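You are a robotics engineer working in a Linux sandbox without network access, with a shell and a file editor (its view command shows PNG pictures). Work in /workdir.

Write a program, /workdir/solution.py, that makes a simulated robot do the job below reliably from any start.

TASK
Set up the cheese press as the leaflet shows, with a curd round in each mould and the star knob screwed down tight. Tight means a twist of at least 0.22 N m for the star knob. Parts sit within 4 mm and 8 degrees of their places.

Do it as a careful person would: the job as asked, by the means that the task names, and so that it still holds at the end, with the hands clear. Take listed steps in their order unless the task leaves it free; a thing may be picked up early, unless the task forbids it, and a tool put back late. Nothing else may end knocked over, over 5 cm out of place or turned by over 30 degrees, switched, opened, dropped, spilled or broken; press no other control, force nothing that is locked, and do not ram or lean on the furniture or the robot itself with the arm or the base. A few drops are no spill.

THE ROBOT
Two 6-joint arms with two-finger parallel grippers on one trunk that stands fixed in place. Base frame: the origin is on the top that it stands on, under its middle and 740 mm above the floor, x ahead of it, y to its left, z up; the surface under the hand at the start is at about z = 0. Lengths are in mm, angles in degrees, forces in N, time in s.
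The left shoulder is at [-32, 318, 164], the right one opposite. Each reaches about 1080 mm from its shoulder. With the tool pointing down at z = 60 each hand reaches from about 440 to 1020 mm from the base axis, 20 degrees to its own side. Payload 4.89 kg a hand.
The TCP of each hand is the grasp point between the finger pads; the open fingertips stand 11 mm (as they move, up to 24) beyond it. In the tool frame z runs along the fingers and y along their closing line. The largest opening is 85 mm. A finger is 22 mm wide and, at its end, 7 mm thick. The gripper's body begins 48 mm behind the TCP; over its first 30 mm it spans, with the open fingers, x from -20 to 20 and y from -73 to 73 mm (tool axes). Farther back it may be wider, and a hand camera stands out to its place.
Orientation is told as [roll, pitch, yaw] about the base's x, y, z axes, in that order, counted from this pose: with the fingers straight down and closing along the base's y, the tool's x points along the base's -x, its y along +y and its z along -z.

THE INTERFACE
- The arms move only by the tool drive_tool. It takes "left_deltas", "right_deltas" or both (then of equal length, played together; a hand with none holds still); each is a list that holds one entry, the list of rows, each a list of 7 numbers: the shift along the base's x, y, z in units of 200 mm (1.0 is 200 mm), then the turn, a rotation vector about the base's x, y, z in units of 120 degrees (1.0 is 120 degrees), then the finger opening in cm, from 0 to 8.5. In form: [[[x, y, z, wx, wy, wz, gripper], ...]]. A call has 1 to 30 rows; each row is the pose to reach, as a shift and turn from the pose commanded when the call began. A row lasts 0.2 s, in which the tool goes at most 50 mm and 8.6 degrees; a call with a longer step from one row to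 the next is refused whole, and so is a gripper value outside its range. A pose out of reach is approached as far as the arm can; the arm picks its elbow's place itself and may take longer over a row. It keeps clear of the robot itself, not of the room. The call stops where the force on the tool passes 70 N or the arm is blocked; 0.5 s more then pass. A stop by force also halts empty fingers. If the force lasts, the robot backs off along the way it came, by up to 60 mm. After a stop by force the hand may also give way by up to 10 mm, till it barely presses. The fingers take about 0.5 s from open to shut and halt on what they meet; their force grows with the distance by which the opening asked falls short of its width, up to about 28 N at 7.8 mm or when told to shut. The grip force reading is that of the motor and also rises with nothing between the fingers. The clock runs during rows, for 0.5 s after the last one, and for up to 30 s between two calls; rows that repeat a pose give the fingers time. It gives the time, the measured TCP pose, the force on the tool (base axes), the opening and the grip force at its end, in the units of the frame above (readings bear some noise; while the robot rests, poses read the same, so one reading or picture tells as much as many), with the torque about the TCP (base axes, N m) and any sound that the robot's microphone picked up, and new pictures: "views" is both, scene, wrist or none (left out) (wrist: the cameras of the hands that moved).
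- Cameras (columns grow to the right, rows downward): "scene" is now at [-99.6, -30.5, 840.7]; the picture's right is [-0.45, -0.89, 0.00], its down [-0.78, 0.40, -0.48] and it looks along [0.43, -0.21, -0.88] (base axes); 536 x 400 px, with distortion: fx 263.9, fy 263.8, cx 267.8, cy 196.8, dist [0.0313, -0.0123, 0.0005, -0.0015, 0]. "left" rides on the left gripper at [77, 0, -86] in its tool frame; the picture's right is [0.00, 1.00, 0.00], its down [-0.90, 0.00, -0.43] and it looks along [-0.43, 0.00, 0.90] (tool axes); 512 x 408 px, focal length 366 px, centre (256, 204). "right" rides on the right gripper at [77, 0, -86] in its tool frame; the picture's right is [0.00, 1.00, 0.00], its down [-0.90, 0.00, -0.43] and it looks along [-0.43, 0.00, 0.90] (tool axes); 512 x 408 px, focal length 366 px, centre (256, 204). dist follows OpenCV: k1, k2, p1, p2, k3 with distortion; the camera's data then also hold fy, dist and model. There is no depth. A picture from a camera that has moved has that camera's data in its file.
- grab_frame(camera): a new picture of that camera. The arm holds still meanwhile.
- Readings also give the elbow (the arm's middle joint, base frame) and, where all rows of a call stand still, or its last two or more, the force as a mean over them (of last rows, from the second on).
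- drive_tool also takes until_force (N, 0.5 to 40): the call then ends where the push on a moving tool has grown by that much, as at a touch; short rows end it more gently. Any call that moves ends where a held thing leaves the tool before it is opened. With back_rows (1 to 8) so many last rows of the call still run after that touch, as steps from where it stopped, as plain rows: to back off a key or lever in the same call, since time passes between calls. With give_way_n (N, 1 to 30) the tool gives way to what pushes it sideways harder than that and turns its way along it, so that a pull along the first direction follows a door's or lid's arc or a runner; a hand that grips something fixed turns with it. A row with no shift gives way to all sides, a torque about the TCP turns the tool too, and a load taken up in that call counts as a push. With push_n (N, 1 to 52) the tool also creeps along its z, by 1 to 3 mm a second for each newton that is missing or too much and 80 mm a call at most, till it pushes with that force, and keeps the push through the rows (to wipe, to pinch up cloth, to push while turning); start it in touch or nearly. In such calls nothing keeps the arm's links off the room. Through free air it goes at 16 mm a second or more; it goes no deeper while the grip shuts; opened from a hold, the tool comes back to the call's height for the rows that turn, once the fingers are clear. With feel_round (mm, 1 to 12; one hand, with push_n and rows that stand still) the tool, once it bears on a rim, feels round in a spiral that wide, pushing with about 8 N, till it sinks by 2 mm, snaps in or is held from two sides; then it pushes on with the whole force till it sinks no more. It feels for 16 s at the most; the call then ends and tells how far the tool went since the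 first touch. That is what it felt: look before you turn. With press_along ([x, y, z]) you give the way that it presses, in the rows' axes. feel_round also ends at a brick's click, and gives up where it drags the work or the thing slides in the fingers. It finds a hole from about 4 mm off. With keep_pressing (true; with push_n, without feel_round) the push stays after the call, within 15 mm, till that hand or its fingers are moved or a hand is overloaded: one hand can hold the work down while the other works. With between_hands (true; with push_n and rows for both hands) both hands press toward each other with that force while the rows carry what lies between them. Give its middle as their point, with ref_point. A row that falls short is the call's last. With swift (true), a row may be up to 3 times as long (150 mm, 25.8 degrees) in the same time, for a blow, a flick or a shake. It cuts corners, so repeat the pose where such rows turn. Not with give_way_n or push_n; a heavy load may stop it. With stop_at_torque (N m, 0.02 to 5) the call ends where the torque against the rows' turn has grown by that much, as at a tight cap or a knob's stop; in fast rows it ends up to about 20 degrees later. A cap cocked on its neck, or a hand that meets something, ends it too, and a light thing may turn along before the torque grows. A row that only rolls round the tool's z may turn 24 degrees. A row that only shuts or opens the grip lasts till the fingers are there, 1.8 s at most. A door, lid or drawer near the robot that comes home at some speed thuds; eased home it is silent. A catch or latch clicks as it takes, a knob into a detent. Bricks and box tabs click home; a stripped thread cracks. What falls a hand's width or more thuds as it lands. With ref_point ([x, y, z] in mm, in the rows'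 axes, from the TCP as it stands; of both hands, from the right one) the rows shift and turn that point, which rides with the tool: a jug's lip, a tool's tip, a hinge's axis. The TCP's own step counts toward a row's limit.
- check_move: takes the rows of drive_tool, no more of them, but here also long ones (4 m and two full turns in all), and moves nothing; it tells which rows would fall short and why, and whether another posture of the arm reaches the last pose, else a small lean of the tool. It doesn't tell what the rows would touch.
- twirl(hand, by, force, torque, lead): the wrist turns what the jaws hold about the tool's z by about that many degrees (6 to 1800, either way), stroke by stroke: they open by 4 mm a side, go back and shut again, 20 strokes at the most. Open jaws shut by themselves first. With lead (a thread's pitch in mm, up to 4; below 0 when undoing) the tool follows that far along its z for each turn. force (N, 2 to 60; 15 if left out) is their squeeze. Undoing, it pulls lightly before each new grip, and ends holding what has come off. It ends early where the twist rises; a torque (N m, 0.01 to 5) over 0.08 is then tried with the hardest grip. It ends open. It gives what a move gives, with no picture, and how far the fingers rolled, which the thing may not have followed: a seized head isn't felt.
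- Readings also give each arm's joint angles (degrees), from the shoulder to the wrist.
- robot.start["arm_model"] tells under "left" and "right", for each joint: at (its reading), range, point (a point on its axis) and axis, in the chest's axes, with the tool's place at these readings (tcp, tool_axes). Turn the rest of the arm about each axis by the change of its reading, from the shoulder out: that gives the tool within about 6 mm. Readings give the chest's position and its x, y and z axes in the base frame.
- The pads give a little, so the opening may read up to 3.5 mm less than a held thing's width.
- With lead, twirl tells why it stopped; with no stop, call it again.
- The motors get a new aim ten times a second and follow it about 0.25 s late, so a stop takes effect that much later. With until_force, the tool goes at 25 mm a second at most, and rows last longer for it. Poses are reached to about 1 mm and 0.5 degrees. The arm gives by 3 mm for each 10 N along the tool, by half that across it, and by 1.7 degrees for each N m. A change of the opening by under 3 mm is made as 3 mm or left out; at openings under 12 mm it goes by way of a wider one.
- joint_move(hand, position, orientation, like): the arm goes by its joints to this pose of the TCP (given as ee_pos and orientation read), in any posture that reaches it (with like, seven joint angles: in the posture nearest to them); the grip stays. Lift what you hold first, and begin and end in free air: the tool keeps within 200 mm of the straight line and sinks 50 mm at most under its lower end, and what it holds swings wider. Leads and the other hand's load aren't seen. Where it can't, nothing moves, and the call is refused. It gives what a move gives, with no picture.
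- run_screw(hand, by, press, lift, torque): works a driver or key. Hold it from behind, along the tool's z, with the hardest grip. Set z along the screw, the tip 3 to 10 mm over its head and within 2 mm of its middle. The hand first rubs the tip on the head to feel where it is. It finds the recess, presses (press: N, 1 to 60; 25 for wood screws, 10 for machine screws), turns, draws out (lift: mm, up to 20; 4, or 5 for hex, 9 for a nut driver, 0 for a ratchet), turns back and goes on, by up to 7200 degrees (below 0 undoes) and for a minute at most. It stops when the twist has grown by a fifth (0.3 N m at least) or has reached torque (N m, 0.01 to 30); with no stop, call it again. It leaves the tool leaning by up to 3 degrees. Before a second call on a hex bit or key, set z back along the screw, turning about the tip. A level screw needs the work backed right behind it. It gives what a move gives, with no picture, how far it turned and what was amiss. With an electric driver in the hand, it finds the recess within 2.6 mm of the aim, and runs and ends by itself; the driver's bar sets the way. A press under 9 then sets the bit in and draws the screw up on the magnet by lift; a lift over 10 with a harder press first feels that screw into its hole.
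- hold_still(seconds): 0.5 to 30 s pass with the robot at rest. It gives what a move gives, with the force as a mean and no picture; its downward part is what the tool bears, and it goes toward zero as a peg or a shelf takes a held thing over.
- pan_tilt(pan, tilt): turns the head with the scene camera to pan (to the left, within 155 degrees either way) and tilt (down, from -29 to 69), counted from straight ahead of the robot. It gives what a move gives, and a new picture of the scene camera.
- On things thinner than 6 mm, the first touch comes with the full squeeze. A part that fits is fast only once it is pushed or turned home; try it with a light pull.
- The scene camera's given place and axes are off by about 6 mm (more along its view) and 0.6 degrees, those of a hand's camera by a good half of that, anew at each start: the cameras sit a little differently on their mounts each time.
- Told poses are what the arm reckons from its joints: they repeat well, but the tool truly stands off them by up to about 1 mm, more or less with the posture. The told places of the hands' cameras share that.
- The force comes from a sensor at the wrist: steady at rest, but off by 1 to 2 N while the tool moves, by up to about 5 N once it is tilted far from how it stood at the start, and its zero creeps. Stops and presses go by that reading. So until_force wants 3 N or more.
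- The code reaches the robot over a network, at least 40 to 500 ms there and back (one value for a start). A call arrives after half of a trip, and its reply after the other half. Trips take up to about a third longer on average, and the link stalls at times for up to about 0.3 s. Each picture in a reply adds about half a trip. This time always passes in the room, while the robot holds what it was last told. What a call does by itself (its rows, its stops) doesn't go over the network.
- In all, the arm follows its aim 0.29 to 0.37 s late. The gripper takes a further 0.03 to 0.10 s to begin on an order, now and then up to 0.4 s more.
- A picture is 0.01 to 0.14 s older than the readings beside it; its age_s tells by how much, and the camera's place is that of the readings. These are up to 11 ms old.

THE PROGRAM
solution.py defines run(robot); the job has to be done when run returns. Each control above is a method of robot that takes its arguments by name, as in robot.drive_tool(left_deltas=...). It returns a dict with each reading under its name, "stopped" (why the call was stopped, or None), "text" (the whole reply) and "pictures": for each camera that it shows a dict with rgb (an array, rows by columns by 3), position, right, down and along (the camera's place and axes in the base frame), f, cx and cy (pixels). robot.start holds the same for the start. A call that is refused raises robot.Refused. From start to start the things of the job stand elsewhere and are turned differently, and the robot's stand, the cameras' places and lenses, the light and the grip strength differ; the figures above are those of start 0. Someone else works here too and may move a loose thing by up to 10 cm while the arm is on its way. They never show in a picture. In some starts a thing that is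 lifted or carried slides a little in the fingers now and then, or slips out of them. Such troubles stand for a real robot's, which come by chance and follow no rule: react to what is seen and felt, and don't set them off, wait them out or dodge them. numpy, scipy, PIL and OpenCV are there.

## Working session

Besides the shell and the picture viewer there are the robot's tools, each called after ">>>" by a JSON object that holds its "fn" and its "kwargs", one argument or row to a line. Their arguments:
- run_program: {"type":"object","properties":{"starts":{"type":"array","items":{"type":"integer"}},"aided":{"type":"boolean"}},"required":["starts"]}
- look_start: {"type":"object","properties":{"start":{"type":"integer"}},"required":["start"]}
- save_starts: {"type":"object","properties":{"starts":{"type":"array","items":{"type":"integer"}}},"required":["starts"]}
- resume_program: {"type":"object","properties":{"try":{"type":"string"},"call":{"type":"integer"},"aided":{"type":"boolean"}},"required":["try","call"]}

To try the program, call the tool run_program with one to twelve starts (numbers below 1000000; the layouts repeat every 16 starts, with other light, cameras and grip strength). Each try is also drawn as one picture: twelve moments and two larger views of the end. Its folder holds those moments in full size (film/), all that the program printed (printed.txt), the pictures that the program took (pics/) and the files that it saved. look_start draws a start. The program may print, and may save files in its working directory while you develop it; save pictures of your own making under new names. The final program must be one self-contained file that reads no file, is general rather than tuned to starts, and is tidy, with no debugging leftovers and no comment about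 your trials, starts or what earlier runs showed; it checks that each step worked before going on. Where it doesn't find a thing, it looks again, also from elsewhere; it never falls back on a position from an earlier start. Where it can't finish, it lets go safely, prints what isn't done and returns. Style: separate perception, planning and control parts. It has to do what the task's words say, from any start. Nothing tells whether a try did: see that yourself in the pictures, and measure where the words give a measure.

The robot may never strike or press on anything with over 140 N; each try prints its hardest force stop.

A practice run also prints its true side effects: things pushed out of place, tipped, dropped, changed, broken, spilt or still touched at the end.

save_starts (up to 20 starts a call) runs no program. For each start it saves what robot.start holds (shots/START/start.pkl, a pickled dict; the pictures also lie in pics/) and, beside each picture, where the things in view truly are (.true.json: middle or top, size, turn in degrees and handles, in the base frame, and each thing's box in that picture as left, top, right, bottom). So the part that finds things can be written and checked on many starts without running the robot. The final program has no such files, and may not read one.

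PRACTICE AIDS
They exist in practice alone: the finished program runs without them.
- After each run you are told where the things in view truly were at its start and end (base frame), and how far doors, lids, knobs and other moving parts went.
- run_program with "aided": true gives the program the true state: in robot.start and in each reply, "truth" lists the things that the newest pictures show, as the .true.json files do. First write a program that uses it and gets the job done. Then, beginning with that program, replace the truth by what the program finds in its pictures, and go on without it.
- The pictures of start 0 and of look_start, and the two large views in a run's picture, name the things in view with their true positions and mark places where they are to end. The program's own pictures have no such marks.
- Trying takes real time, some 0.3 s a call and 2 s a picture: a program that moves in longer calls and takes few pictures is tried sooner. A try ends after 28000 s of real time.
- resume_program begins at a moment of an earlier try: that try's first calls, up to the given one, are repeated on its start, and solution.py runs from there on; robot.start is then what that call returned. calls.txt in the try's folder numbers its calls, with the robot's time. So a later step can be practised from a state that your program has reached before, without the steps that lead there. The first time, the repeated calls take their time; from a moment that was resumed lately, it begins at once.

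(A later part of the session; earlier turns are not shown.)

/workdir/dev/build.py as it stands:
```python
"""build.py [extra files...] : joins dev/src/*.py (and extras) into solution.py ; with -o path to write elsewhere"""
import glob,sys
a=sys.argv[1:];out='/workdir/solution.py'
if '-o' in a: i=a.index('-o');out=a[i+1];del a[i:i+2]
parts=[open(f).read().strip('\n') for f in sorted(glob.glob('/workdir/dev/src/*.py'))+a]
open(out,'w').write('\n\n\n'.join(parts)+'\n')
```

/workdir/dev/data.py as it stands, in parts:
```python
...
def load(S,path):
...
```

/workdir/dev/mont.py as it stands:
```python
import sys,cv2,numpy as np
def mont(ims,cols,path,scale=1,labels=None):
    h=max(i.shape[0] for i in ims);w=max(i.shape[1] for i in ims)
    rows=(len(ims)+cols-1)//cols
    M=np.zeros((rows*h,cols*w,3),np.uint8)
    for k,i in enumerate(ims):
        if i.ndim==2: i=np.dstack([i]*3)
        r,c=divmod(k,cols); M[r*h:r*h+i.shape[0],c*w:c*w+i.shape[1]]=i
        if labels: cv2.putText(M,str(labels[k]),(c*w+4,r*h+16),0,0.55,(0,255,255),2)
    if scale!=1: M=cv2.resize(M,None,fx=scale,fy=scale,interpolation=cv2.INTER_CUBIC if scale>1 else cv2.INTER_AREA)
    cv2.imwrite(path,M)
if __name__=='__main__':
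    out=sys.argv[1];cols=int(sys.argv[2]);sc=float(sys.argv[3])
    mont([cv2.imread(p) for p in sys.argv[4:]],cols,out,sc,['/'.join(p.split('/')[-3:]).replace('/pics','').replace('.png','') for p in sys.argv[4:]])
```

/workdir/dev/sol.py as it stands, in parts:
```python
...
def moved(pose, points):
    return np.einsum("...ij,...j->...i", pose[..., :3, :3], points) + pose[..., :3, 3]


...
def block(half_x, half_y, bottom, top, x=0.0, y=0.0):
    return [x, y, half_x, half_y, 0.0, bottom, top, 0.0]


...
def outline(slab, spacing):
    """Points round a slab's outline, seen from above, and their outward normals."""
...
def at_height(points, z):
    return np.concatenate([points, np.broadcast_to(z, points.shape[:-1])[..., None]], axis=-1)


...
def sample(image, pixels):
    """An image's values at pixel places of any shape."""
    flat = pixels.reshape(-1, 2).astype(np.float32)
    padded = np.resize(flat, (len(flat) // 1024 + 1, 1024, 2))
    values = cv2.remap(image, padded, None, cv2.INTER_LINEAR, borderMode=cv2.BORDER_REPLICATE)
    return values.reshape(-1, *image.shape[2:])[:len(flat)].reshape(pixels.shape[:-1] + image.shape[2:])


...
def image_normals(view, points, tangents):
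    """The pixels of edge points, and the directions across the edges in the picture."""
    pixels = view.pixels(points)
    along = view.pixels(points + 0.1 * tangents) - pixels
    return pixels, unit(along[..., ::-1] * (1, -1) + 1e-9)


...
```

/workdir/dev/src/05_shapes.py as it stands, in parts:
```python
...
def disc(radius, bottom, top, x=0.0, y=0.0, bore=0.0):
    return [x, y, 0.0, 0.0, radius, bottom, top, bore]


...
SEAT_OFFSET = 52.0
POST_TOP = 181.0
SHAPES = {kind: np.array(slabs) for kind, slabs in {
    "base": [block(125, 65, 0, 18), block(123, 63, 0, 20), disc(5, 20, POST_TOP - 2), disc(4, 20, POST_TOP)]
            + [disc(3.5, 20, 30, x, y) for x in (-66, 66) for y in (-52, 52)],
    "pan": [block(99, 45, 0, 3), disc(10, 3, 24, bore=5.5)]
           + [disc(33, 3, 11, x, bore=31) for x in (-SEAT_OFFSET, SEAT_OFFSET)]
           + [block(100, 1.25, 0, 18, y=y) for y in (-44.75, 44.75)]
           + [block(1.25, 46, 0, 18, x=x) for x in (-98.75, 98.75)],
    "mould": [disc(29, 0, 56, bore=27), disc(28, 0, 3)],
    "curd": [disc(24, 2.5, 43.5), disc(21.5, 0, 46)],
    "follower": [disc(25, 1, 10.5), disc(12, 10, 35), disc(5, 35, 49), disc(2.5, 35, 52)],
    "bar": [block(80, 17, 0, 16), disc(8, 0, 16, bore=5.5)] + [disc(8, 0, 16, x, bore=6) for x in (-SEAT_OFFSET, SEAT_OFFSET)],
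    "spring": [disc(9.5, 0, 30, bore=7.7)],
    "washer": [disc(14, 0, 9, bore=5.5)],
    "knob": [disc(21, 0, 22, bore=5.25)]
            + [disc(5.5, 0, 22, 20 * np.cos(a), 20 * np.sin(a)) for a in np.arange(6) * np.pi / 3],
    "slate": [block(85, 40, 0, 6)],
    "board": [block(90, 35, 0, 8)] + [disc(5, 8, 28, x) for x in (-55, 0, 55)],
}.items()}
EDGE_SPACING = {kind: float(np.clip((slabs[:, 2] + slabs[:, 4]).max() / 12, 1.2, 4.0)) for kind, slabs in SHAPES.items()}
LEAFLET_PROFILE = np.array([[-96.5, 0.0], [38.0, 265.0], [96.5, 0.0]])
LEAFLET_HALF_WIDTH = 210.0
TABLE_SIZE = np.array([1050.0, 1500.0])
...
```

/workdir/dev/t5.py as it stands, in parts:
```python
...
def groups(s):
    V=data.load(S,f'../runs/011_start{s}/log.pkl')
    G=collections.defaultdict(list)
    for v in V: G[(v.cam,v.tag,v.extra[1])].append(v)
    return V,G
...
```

```bash
cd /workdir/dev; cat > t6.py <<'E'
import sol as S,data,numpy as np,pickle,cv2,sys
from mont import mont
from scipy import ndimage
from t5 import groups
D={s:groups(s) for s in (8,10,15)}
def energy(kind,rim,ds,zs,dist=None):
    E=np.zeros((len(zs),len(ds)));n=0
    for s,(V,G) in D.items():
        cal=pickle.load(open(f'cal{s}.pkl','rb'))
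        for (cam,k,d),g in G.items():
            if k!=kind or (dist and d!=dist): continue
            pose=min([p for kk,p in cal[cam][1] if kk==kind],key=lambda p:np.linalg.norm(p[:3,3]-g[0].extra[0][:3,3])).copy()
            pose[2,3]=g[0].extra[0][2,3]
            for v in g:
                v.mount=cal[cam][0];im=v.raw.astype(np.float32)
                pts,nr=rim
                P=np.zeros((len(zs),len(ds),len(pts),3));P[...,:2]=pts+ds[None,:,None,None]*nr;P[...,2]=zs[:,None,None]
                T=S.at_height(nr[:,::-1]*(-1,1),0.)@pose[:3,:3].T
                px,N=S.image_normals(v,S.moved(pose,P),T)
                gr=np.linalg.norm(S.sample(im,px+.5*N)-S.sample(im,px-.5*N),axis=-1)
                E+=np.sqrt(gr).mean(-1);n+=1
    return E/n
def ring(x=0,y=0):
    a=np.arange(60)*np.pi/30;n=np.c_[np.cos(a),np.sin(a)];return n*0+(x,y),n
def rect(a,b,which=None):
    p,n=S.outline(S.block(a,b,0,0),6);m=(np.abs(p[:,0])<a-6)|(np.abs(p[:,1])<b-6)
    if which is not None: m&=n[:,which]!=0
    return p[m],n[m]
ims=[]
def do(name,kind,rim,d0,d1,z0,z1,dist=None):
    ds=np.arange(d0,d1,.25);zs=np.arange(z0,z1,.5)
    E=energy(kind,rim,ds,zs,dist)
    pk=np.argwhere((E==ndimage.maximum_filter(E,5))&(E>E.min()+.35*np.ptp(E)))
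    print(name,[(float(ds[j]),float(zs[i]),round(float(E[i,j]),1)) for i,j in sorted(pk,key=lambda p:-E[p[0],p[1]])[:8]])
    im=cv2.applyColorMap(((E-E.min())/np.ptp(E)*255).astype(np.uint8)[::-1],cv2.COLORMAP_INFERNO)
    k=min(300/(d1-d0),400/(z1-z0));im=cv2.resize(im,(int((d1-d0)*k),int((z1-z0)*k)))
    ims.append((im,f'{name} r{d0}..{d1} z{z0}..{z1}'))
do('post','base',ring(),1,9,172,188,150)
do('basex','base',rect(125,65,0),-6,4,-3,30,330)
do('basey','base',rect(125,65,1),-6,4,-3,30,330)
do('pin','base',ring(66,52),0,8,20,42,330)
do('panx','pan',rect(100,46,0),-6,3,-2,24)
do('pany','pan',rect(100,46,1),-6,3,-2,24)
do('ring','pan',ring(52,0),26,37,0,16)
do('boss','pan',ring(),3,13,0,28)
do('mould','mould',ring(),22,32,-2,60)
do('curd','curd',ring(),17,27,-2,50)
do('foll','follower',ring(),0,28,-2,56)
do('barx','bar',rect(80,17,0),-4,4,-2,20)
do('bary','bar',rect(80,17,1),-4,4,-2,20)
do('hole0','bar',ring(),2,9,-2,20)
do('hole52','bar',ring(52),2,9,-2,20)
do('spring','spring',ring(),4,13,-2,34)
do('washer','washer',ring(),2,17,-2,13)
do('knob','knob',ring(),2,28,-2,26)
do('lobe','knob',ring(20.5),2,9,-2,26)
do('board','board',rect(90,35),-4,4,-2,12)
do('peg','board',ring(55),1,9,5,32)
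do('peg60','board',ring(60),1,9,5,32)
mont([i for i,_ in ims],6,'../view/a.png',1,[l for _,l in ims])
E
time python3 t6.py
```

```text
post [(4.0, 180.5, 6.0), (5.0, 178.5, 5.7), (4.25, 173.0, 4.9), (5.25, 172.0, 4.8), (5.0, 174.0, 4.7), (3.75, 187.5, 4.0)]
basex [(0.25, 22.0, 6.7)]
basey [(-0.25, 23.0, 6.4), (2.5, 9.0, 4.3), (3.5, 4.0, 3.9)]
pin [(1.75, 29.5, 4.9), (4.0, 31.5, 4.6), (0.0, 31.0, 4.5), (3.75, 26.0, 4.3), (3.0, 23.0, 4.3), (0.0, 36.5, 4.0), (1.75, 20.0, 4.0), (0.0, 20.5, 3.9)]
panx [(-2.25, 19.5, 6.3), (-1.0, 18.5, 6.1), (0.75, 13.0, 4.5)]
pany [(-2.5, 20.0, 6.8), (-0.25, 19.5, 6.8), (-1.25, 14.0, 5.6), (2.0, 10.5, 4.9), (0.5, 5.5, 4.9), (2.5, 7.0, 4.7), (1.0, 3.0, 4.6), (2.0, -1.5, 4.5)]
ring [(32.75, 12.0, 5.8), (32.0, 12.0, 5.7), (30.0, 9.5, 5.3), (33.25, 8.5, 5.0), (30.0, 4.5, 4.5), (33.0, 3.5, 4.4), (32.0, 4.0, 4.4), (32.75, 0.5, 4.3)]
boss [(5.75, 24.5, 8.5), (9.5, 24.5, 5.5), (5.75, 20.0, 5.3), (6.0, 14.0, 5.0), (6.5, 0.0, 5.0), (6.25, 6.0, 4.9), (6.25, 4.0, 4.9), (10.25, 6.0, 4.7)]
mould [(29.0, 56.0, 6.4), (26.0, 56.0, 6.0), (26.75, 57.5, 4.9), (25.25, 59.5, 4.3), (31.5, 41.0, 4.1), (31.75, 39.5, 4.0), (29.25, 34.0, 3.8), (25.75, 5.0, 3.6)]
curd [(23.75, 42.5, 4.0), (21.25, 45.5, 3.2), (23.0, 47.5, 2.7), (26.75, 21.5, 2.7), (22.75, 49.0, 2.7), (26.0, 26.5, 2.7), (26.25, 24.5, 2.6), (25.5, 11.0, 2.4)]
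foll [(25.0, 10.5, 5.1), (5.0, 49.0, 4.6), (12.0, 33.0, 4.1), (2.5, 51.5, 4.1), (5.25, 34.0, 3.4), (25.75, 4.0, 3.4), (5.25, 44.0, 3.1), (5.25, 39.0, 3.1)]
barx [(0.0, 16.0, 4.7)]
bary [(0.0, 16.0, 6.0), (1.0, 5.0, 3.4), (1.75, -2.0, 3.2)]
hole0 [(5.75, 16.0, 6.9), (6.0, 3.5, 3.4)]
hole52 [(6.25, 16.5, 6.9)]
spring [(7.5, 28.5, 7.4), (7.75, 26.0, 7.3), (8.75, 27.5, 7.3), (8.0, 24.5, 7.3), (9.0, 23.0, 7.2), (8.25, 19.0, 7.2), (9.25, 16.5, 7.1), (9.0, 10.0, 7.1)]
washer [(6.5, 8.5, 5.3), (13.5, 8.5, 4.9), (5.75, 6.5, 4.9), (5.5, 10.5, 3.9), (14.0, 0.0, 3.2), (5.75, 0.0, 3.1), (7.0, -2.0, 2.9)]
knob [(5.5, 21.5, 5.0), (21.0, 20.5, 3.2), (25.25, 20.0, 2.7)]
lobe [(5.0, 20.5, 3.2), (6.25, 11.0, 2.5), (5.75, 15.0, 2.4), (7.25, -1.0, 2.2), (6.75, 4.0, 2.1)]
board [(-0.25, 6.5, 7.8)]
peg [(1.0, 19.0, 3.1), (1.0, 8.0, 2.8), (4.5, 31.5, 2.7), (1.0, 14.5, 2.6), (2.25, 10.0, 2.6), (1.75, 12.0, 2.6), (2.25, 15.0, 2.6), (3.75, 13.0, 2.5)]
peg60 [(5.0, 18.0, 4.6), (4.0, 19.5, 4.1), (5.0, 7.5, 3.5), (3.5, 12.0, 3.0), (3.25, 10.0, 2.9), (6.75, 9.5, 2.8), (1.75, 5.0, 2.7), (7.5, 7.5, 2.5)]
real	0m27.592s
user	0m25.664s
sys	0m2.799s
```

View /workdir/view/a.png

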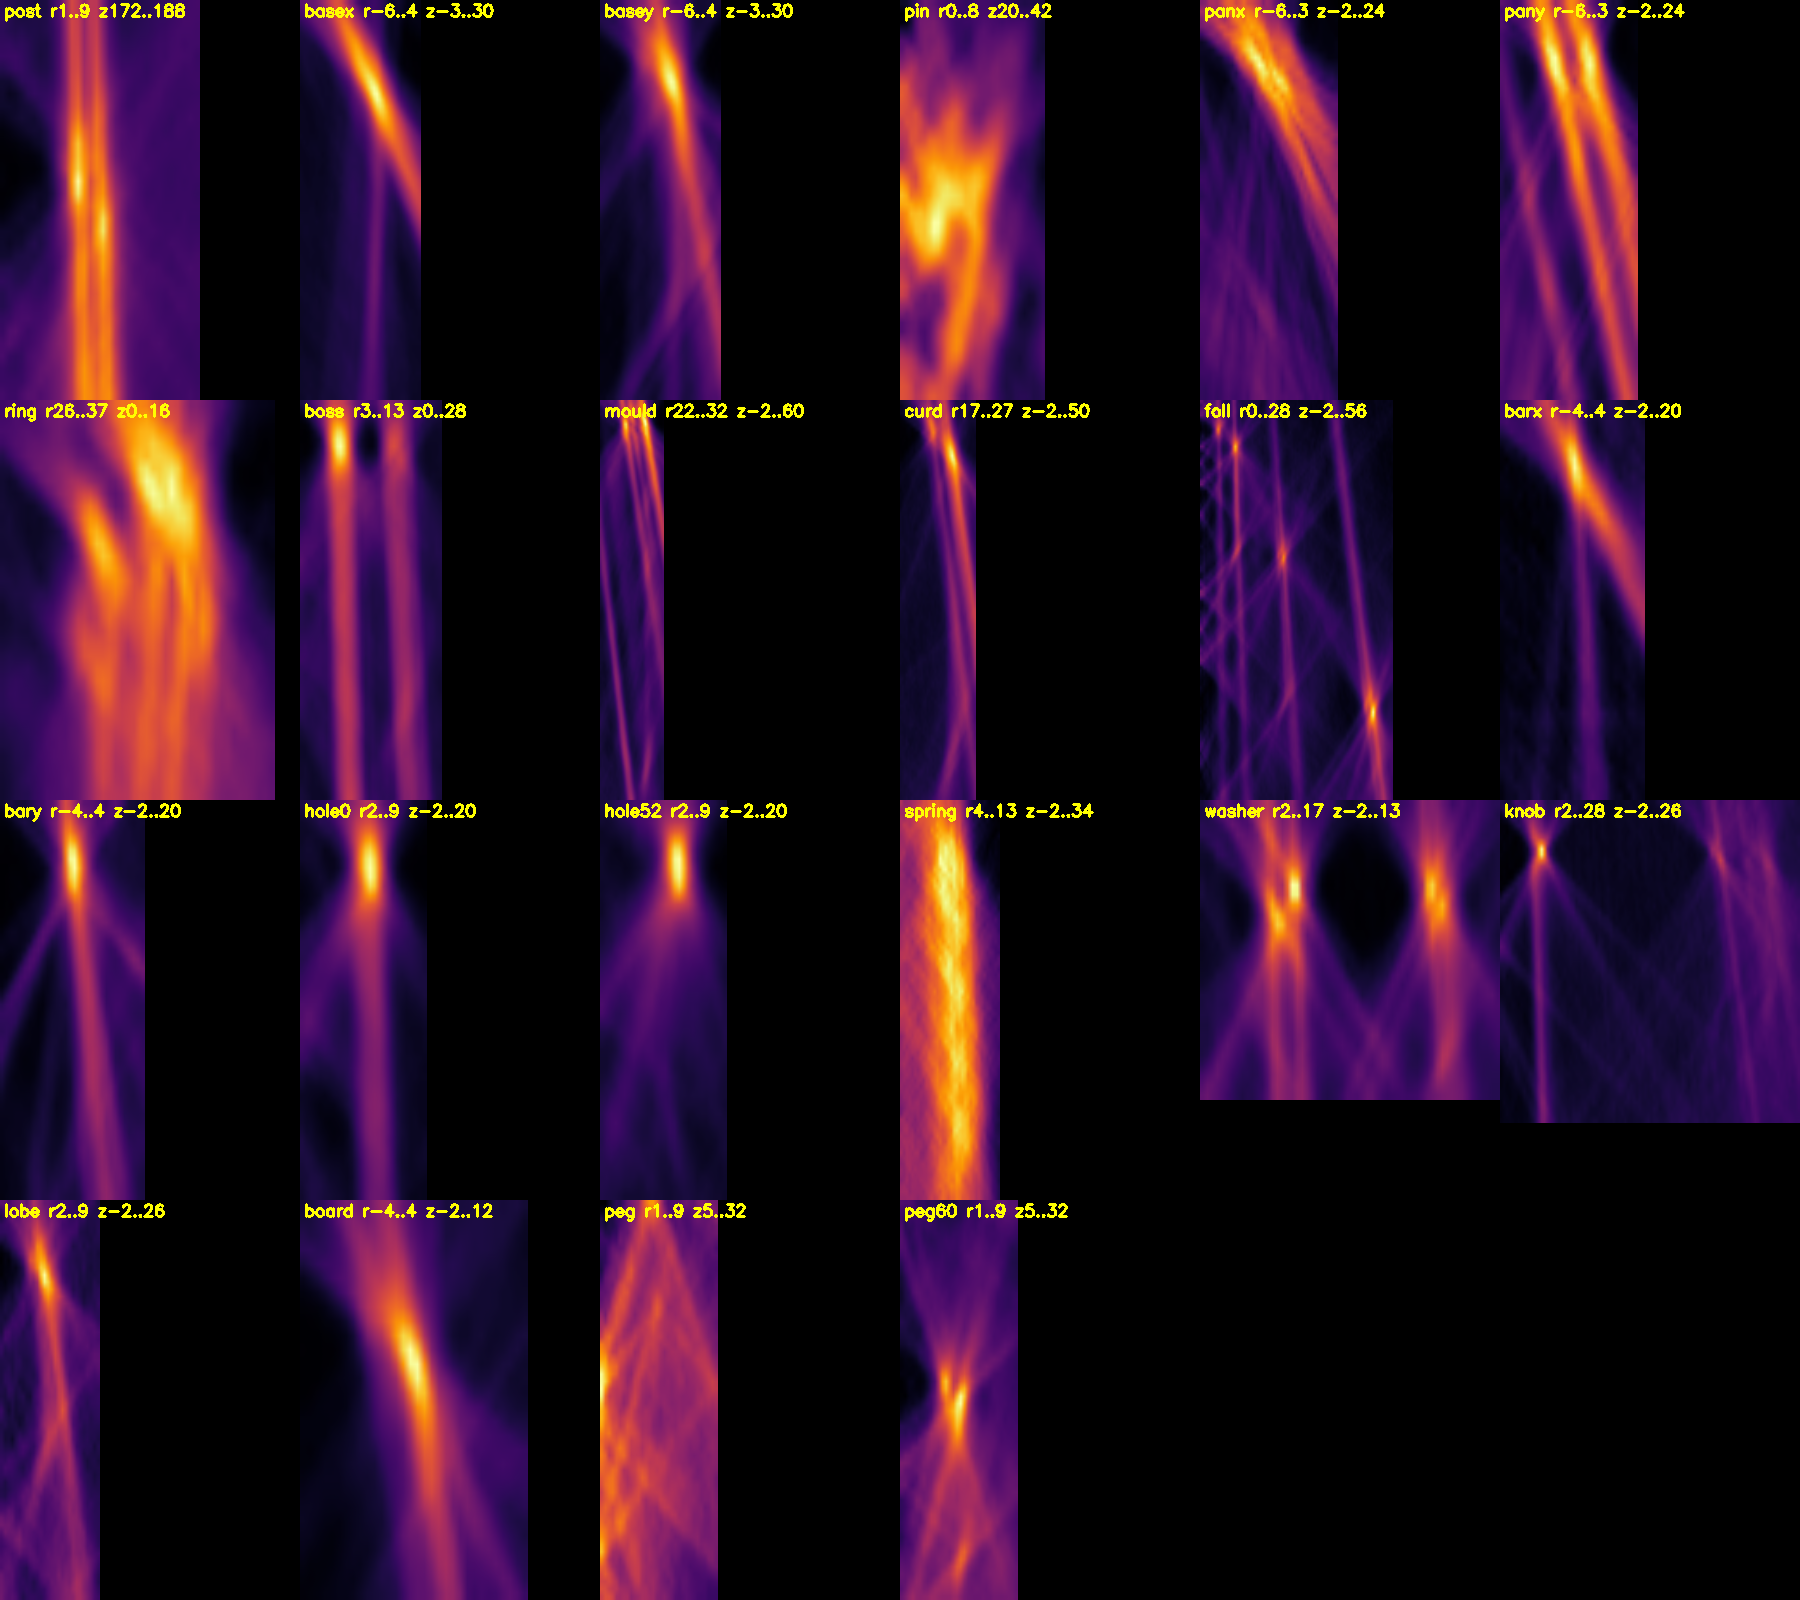

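```bash
cd /workdir; python3 - <<'E'
p='/workdir/dev/src/05_shapes.py';s=open(p).read()
a=s.index('SHAPES = {');b=s.index("EDGE_SPACING =")
s=s[:a]+'''SHAPES = {kind: np.array(slabs) for kind, slabs in {
    "base": [block(125, 65, 0, 23), disc(5, 23, POST_TOP - 2), disc(4, 23, POST_TOP)]
            + [disc(3.5, 23, 33, x, y) for x in (-66, 66) for y in (-52, 52)],
    "pan": [block(99, 45, 0, 3), disc(9.7, 3, 24, bore=5.75)]
           + [disc(33, 3, 12, x, bore=32) for x in (-SEAT_OFFSET, SEAT_OFFSET)]
           + [disc(32.5, 3, 9.5, x, bore=30) for x in (-SEAT_OFFSET, SEAT_OFFSET)]
           + [block(100, 1.15, 0, 19.5, y=y) for y in (-44.85, 44.85)]
           + [block(1.15, 46, 0, 19.5, x=x) for x in (-98.85, 98.85)],
    "mould": [disc(29, 0, 56, bore=26.2), disc(28, 0, 4)],
    "curd": [disc(24, 3, 43), disc(21.3, 0, 46)],
    "follower": [disc(25, 1, 10.7), disc(12, 10.7, 33.5), disc(5, 33.5, 49), disc(2.5, 35, 52)],
    "bar": [block(80, 17, 0, 16), disc(8, 0, 16, bore=5.75)]
           + [disc(8, 0, 16, x, bore=6.25) for x in (-SEAT_OFFSET, SEAT_OFFSET)],
    "spring": [disc(9.7, 0, 29, bore=7.5)],
    "washer": [disc(13.8, 0, 8.7, bore=6.5)],
    "knob": [disc(21, 0, 22, bore=5.5)]
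            + [disc(5, 0, 22, 20.5 * np.cos(a), 20.5 * np.sin(a)) for a in np.arange(6) * np.pi / 3],
    "slate": [block(85, 40, 0, 6)],
    "board": [block(90, 35, 0, 7.5)] + [disc(5, 7.5, 28, x) for x in (-60, 0, 60)],
}.items()}
'''+s[b:]
open(p,'w').write(s)
E
cd dev; python3 build.py -o sol.py; python3 t5.py; python3 - <<'E'
s=open('t6.py').read()
s=s.replace("do('peg','board',ring(55),1,9,5,32)","do('peg0','board',ring(0),1,9,5,32);do('peg-60','board',ring(-60),1,9,5,32)")
open('t6.py','w').write(s)
E
python3 t6.py
```

```text
8 left 34 mount [ 0.44  2.04 -1.3 ] [-0.2   0.49  0.1 ]
   [('pan', 0.79, 1.0, -0.0, 0.5), ('mould', 0.84, 0.9, -0.4, 0.4), ('curd', 0.78, 1.0, -0.2, 0.4), ('follower', 0.79, 0.9, -0.3, 1.0), ('mould', 0.82, 1.8, -0.4, 1.7), ('curd', 0.79, 0.3, 0.1, 0.8), ('follower', 0.81, 1.0, -1.2, 0.2), ('bar', 0.9, 0.9, -0.6, 0.5), ('spring', 0.73, 0.7, -0.5, 0.1), ('washer', 0.86, 0.9, -0.9, 0.2), ('knob', 0.67, 0.3, -0.2, -0.0), ('base', 0.74, 1.0, -0.5, 1.0), ('slate', 0.92, 0.8, -0.8, 0.6), ('board', 0.68, 0.8, -1.1, -0.2)]
8 right 41 mount [ 2.22 -2.97 -5.39] [ 0.32 -0.06 -0.1 ]
   [('pan', 0.86, -1.1, 0.6, -1.0), ('mould', 0.71, -1.3, 1.2, 0.0), ('curd', 0.78, -0.5, 0.3, -0.4), ('follower', 0.86, -0.8, 0.1, -0.1), ('mould', 0.72, 0.7, 0.6, -0.5), ('curd', 0.86, -1.5, 0.5, -0.3), ('follower', 0.85, -0.5, -0.5, -0.5), ('bar', 0.93, -0.9, -0.1, -1.2), ('spring', 0.76, -0.1, -0.1, 0.0), ('washer', 0.89, -0.7, 0.2, -0.8), ('knob', 0.73, -1.0, -0.3, -1.2), ('base', 0.78, -1.1, 0.4, -0.3), ('board', 0.74, -0.6, -0.3, -1.6), ('slate', 0.95, -1.0, -0.2, -0.7)]
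10 left 24 mount [ 5.4  -0.76 -6.73] [ 0.14 -0.23 -0.19]
   [('pan', 0.8, -0.3, -0.8, 0.2), ('mould', 0.82, 0.5, -1.9, -0.2), ('follower', 0.77, -0.6, -1.1, 0.7), ('mould', 0.87, -0.9, -0.8, 0.7), ('curd', 0.71, 2.0, -2.7, 0.4), ('follower', 0.87, -1.3, -1.1, 0.1), ('bar', 0.92, -0.2, -0.9, 0.7), ('spring', 0.89, -0.7, -1.2, 0.3), ('washer', 0.9, 0.7, -2.1, 0.4), ('base', 0.79, -0.9, -0.8, 1.2), ('slate', 0.89, -0.5, -0.7, 0.5), ('board', 0.69, -0.3, -1.8, 0.0), ('knob', 0.48, -1.1, -0.7, 0.1)]
10 right 39 mount [-3.06  1.03 -1.27] [-0.36  0.14 -0.15]
   [('pan', 0.9, -0.1, 0.1, -1.3), ('mould', 0.81, -0.8, 0.2, -0.2), ('follower', 0.84, -0.5, 0.5, -0.4), ('mould', 0.69, 0.2, 0.4, -0.3), ('curd', 0.77, -0.3, 0.1, -0.3), ('follower', 0.85, -0.0, 0.6, -0.3), ('bar', 0.93, -0.2, 0.3, -0.9), ('spring', 0.91, -0.1, -0.2, -0.5), ('washer', 0.91, -0.3, 0.6, -0.5), ('base', 0.84, -0.4, 0.3, -0.7), ('board', 0.7, -0.6, 0.5, -1.5), ('slate', 0.85, -0.5, 1.0, -0.6), ('knob', 0.75, -0.9, 0.8, -1.1)]
15 left 16 mount [-1.23  2.36  0.61] [-0.27  0.12 -0.27]
   [('pan', 0.87, 0.7, -0.7, 0.6), ('mould', 0.81, 0.8, -1.1, 1.7), ('curd', 0.83, 2.7, -0.3, 0.6), ('follower', 0.85, 2.0, 0.2, 0.5), ('mould', 0.89, 1.0, -1.3, 0.3), ('curd', 0.72, 5.2, -1.9, 0.5), ('follower', 0.87, 2.3, 0.0, 0.4), ('bar', 0.93, 1.1, -0.2, 1.0), ('spring', 0.79, 0.4, 0.0, -0.2), ('knob', 0.8, 2.8, -0.7, 0.6), ('base', 0.82, 1.9, -0.2, 1.1), ('slate', 0.92, 1.9, 0.1, 1.5), ('board', 0.77, 3.1, -0.5, 0.2), ('washer', 0.96, 1.9, -2.4, 0.3)]
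15 right 51 mount [-0.52  2.69  2.72] [ 0.02 -0.09 -0.11]
   [('pan', 0.86, -0.5, -0.5, -0.8), ('mould', 0.82, -0.9, -0.8, 0.7), ('curd', 0.74, -0.1, -0.3, -0.3), ('follower', 0.84, -0.4, 0.1, -0.4), ('mould', 0.85, -0.8, -0.6, 0.1), ('curd', 0.69, -0.5, -0.3, -0.5), ('follower', 0.86, -0.3, -0.1, -0.6), ('bar', 0.94, -0.8, 0.0, -0.8), ('spring', 0.76, -0.4, -0.1, -0.0), ('knob', 0.72, -0.1, -0.4, -1.2), ('base', 0.81, -0.3, -0.1, -0.2), ('board', 0.75, -0.3, 0.1, -0.9), ('slate', 0.93, -0.3, 0.1, -0.2), ('washer', 0.35, -0.2, -0.9, -0.4), ('washer', 0.3, -0.9, -0.4, 0.0)]
post [(5.0, 179.0, 5.5), (4.0, 182.0, 5.4), (4.0, 180.5, 5.4), (4.25, 177.5, 5.2), (4.25, 173.0, 5.1), (5.25, 172.0, 5.0), (5.0, 175.5, 4.9), (5.0, 174.0, 4.9)]
basex [(0.0, 22.5, 6.5)]
basey [(-0.25, 23.0, 6.3), (2.5, 9.0, 4.2), (3.75, 3.0, 3.9)]
pin [(2.0, 29.5, 4.9), (0.0, 30.5, 4.6), (3.5, 25.0, 4.3), (1.75, 20.0, 4.0), (0.0, 20.0, 3.9), (0.0, 37.0, 3.9)]
panx [(-2.25, 19.5, 6.5), (0.75, 12.5, 4.6), (2.0, 14.0, 4.2)]
pany [(-2.5, 19.5, 6.8), (-0.25, 19.5, 6.7), (1.0, 15.0, 5.7), (-1.5, 16.0, 5.6), (-1.25, 14.5, 5.6), (2.0, 10.0, 4.9), (0.5, 6.5, 4.8), (2.75, 6.5, 4.7)]
ring [(31.75, 12.5, 6.1), (33.0, 12.0, 5.9), (33.0, 10.5, 5.8), (30.0, 9.5, 5.6), (34.0, 7.0, 4.9), (29.5, 5.5, 4.7), (31.5, 7.5, 4.5), (32.75, 2.5, 4.4)]
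boss [(5.75, 24.5, 9.0), (9.5, 24.5, 5.6), (5.75, 19.5, 5.6), (6.0, 13.5, 5.4), (6.5, 0.0, 5.3), (6.25, 5.5, 5.3), (6.25, 7.5, 5.3), (10.25, 6.0, 4.9)]
mould [(28.75, 56.5, 6.5), (26.0, 56.0, 5.9), (25.25, 59.5, 4.3), (31.75, 40.0, 4.1), (29.25, 34.5, 3.8), (25.75, 5.0, 3.5), (28.25, 41.0, 3.5), (30.25, 28.0, 3.5)]
curd [(23.75, 42.0, 4.4), (21.0, 45.5, 3.2), (25.5, 29.5, 2.9), (26.5, 22.0, 2.9), (25.75, 27.5, 2.8), (26.25, 24.0, 2.8), (25.5, 10.0, 2.4), (24.25, 20.0, 2.4)]
foll [(25.0, 10.5, 5.1), (5.0, 49.0, 4.6), (12.0, 33.0, 4.1), (2.5, 51.5, 4.0), (25.75, 4.5, 3.4), (5.25, 34.0, 3.4), (5.25, 44.0, 3.2), (5.25, 39.5, 3.1)]
barx [(0.0, 16.5, 4.7)]
bary [(0.0, 16.5, 6.0), (0.75, 9.5, 3.6), (1.0, 5.5, 3.4), (1.75, -2.0, 3.2)]
hole0 [(5.75, 16.0, 6.9), (6.0, 3.5, 3.4)]
hole52 [(6.25, 16.5, 6.9)]
spring [(7.5, 28.5, 7.4), (8.0, 24.5, 7.3), (9.0, 16.0, 7.2), (8.25, 18.5, 7.2), (9.0, 22.0, 7.1), (9.0, 10.0, 7.1), (9.0, 4.0, 7.0), (8.5, 13.5, 7.0)]
washer [(6.5, 8.5, 5.3), (13.5, 8.5, 4.9), (5.75, 6.5, 4.8), (5.5, 10.5, 3.8), (14.0, 0.0, 3.2), (5.75, 0.0, 3.1), (7.0, -2.0, 2.9)]
knob [(5.5, 21.5, 5.1), (21.0, 20.5, 3.3), (25.25, 20.0, 2.7)]
lobe [(5.0, 20.5, 3.2), (6.25, 11.0, 2.5), (7.25, -1.0, 2.2), (7.0, 3.5, 2.1)]
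board [(0.0, 6.0, 7.9)]
peg0 [(4.0, 13.5, 4.8), (5.0, 12.5, 4.7), (4.25, 6.0, 4.3), (5.0, 7.5, 4.2), (1.75, 5.0, 2.8), (1.25, 7.5, 2.8), (3.75, 25.5, 2.7), (3.75, 27.5, 2.7)]
peg-60 [(4.0, 27.5, 4.6), (5.0, 26.0, 4.5), (5.0, 7.5, 3.9), (5.25, 16.5, 3.1), (5.25, 20.0, 3.1), (5.25, 14.5, 2.9), (3.25, 5.0, 2.9), (2.0, 20.5, 2.7)]
peg60 [(5.0, 18.5, 4.6), (4.0, 19.5, 4.2), (5.0, 7.5, 3.5), (3.5, 12.0, 3.0), (6.75, 9.5, 2.8), (1.75, 5.0, 2.7), (7.75, 7.5, 2.5)]
```

```bash
cd /workdir && ls && wc -l dev/src/*.py dev/*.py
```

```text
dev
pics
runs
shots
solution.py
start0
view
    92 dev/src/00_head.py
   151 dev/src/05_shapes.py
   144 dev/src/10_view.py
   131 dev/src/12_fit.py
   125 dev/src/20_kin.py
   133 dev/src/25_room.py
    46 dev/src/27_survey.py
    77 dev/src/40_control.py
    32 dev/src/45_moves.py
    27 dev/aid.py
     1 dev/aid_truth.py
     6 dev/build.py
    29 dev/cam.py
    20 dev/data.py
    22 dev/e_orbit.py
    34 dev/e_survey.py
    24 dev/fake.py
    11 dev/kin0.py
    13 dev/layouts.py
     8 dev/mktruth.py
    14 dev/mont.py
    30 dev/probe.py
    20 dev/show.py
   941 dev/sol.py
    16 dev/t1.py
     5 dev/t2.py
     4 dev/t3.py
    25 dev/t4.py
    26 dev/t5.py
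    60 dev/t6.py
    48 dev/xctl.py
    36 dev/xlib.py
  2351 total
```

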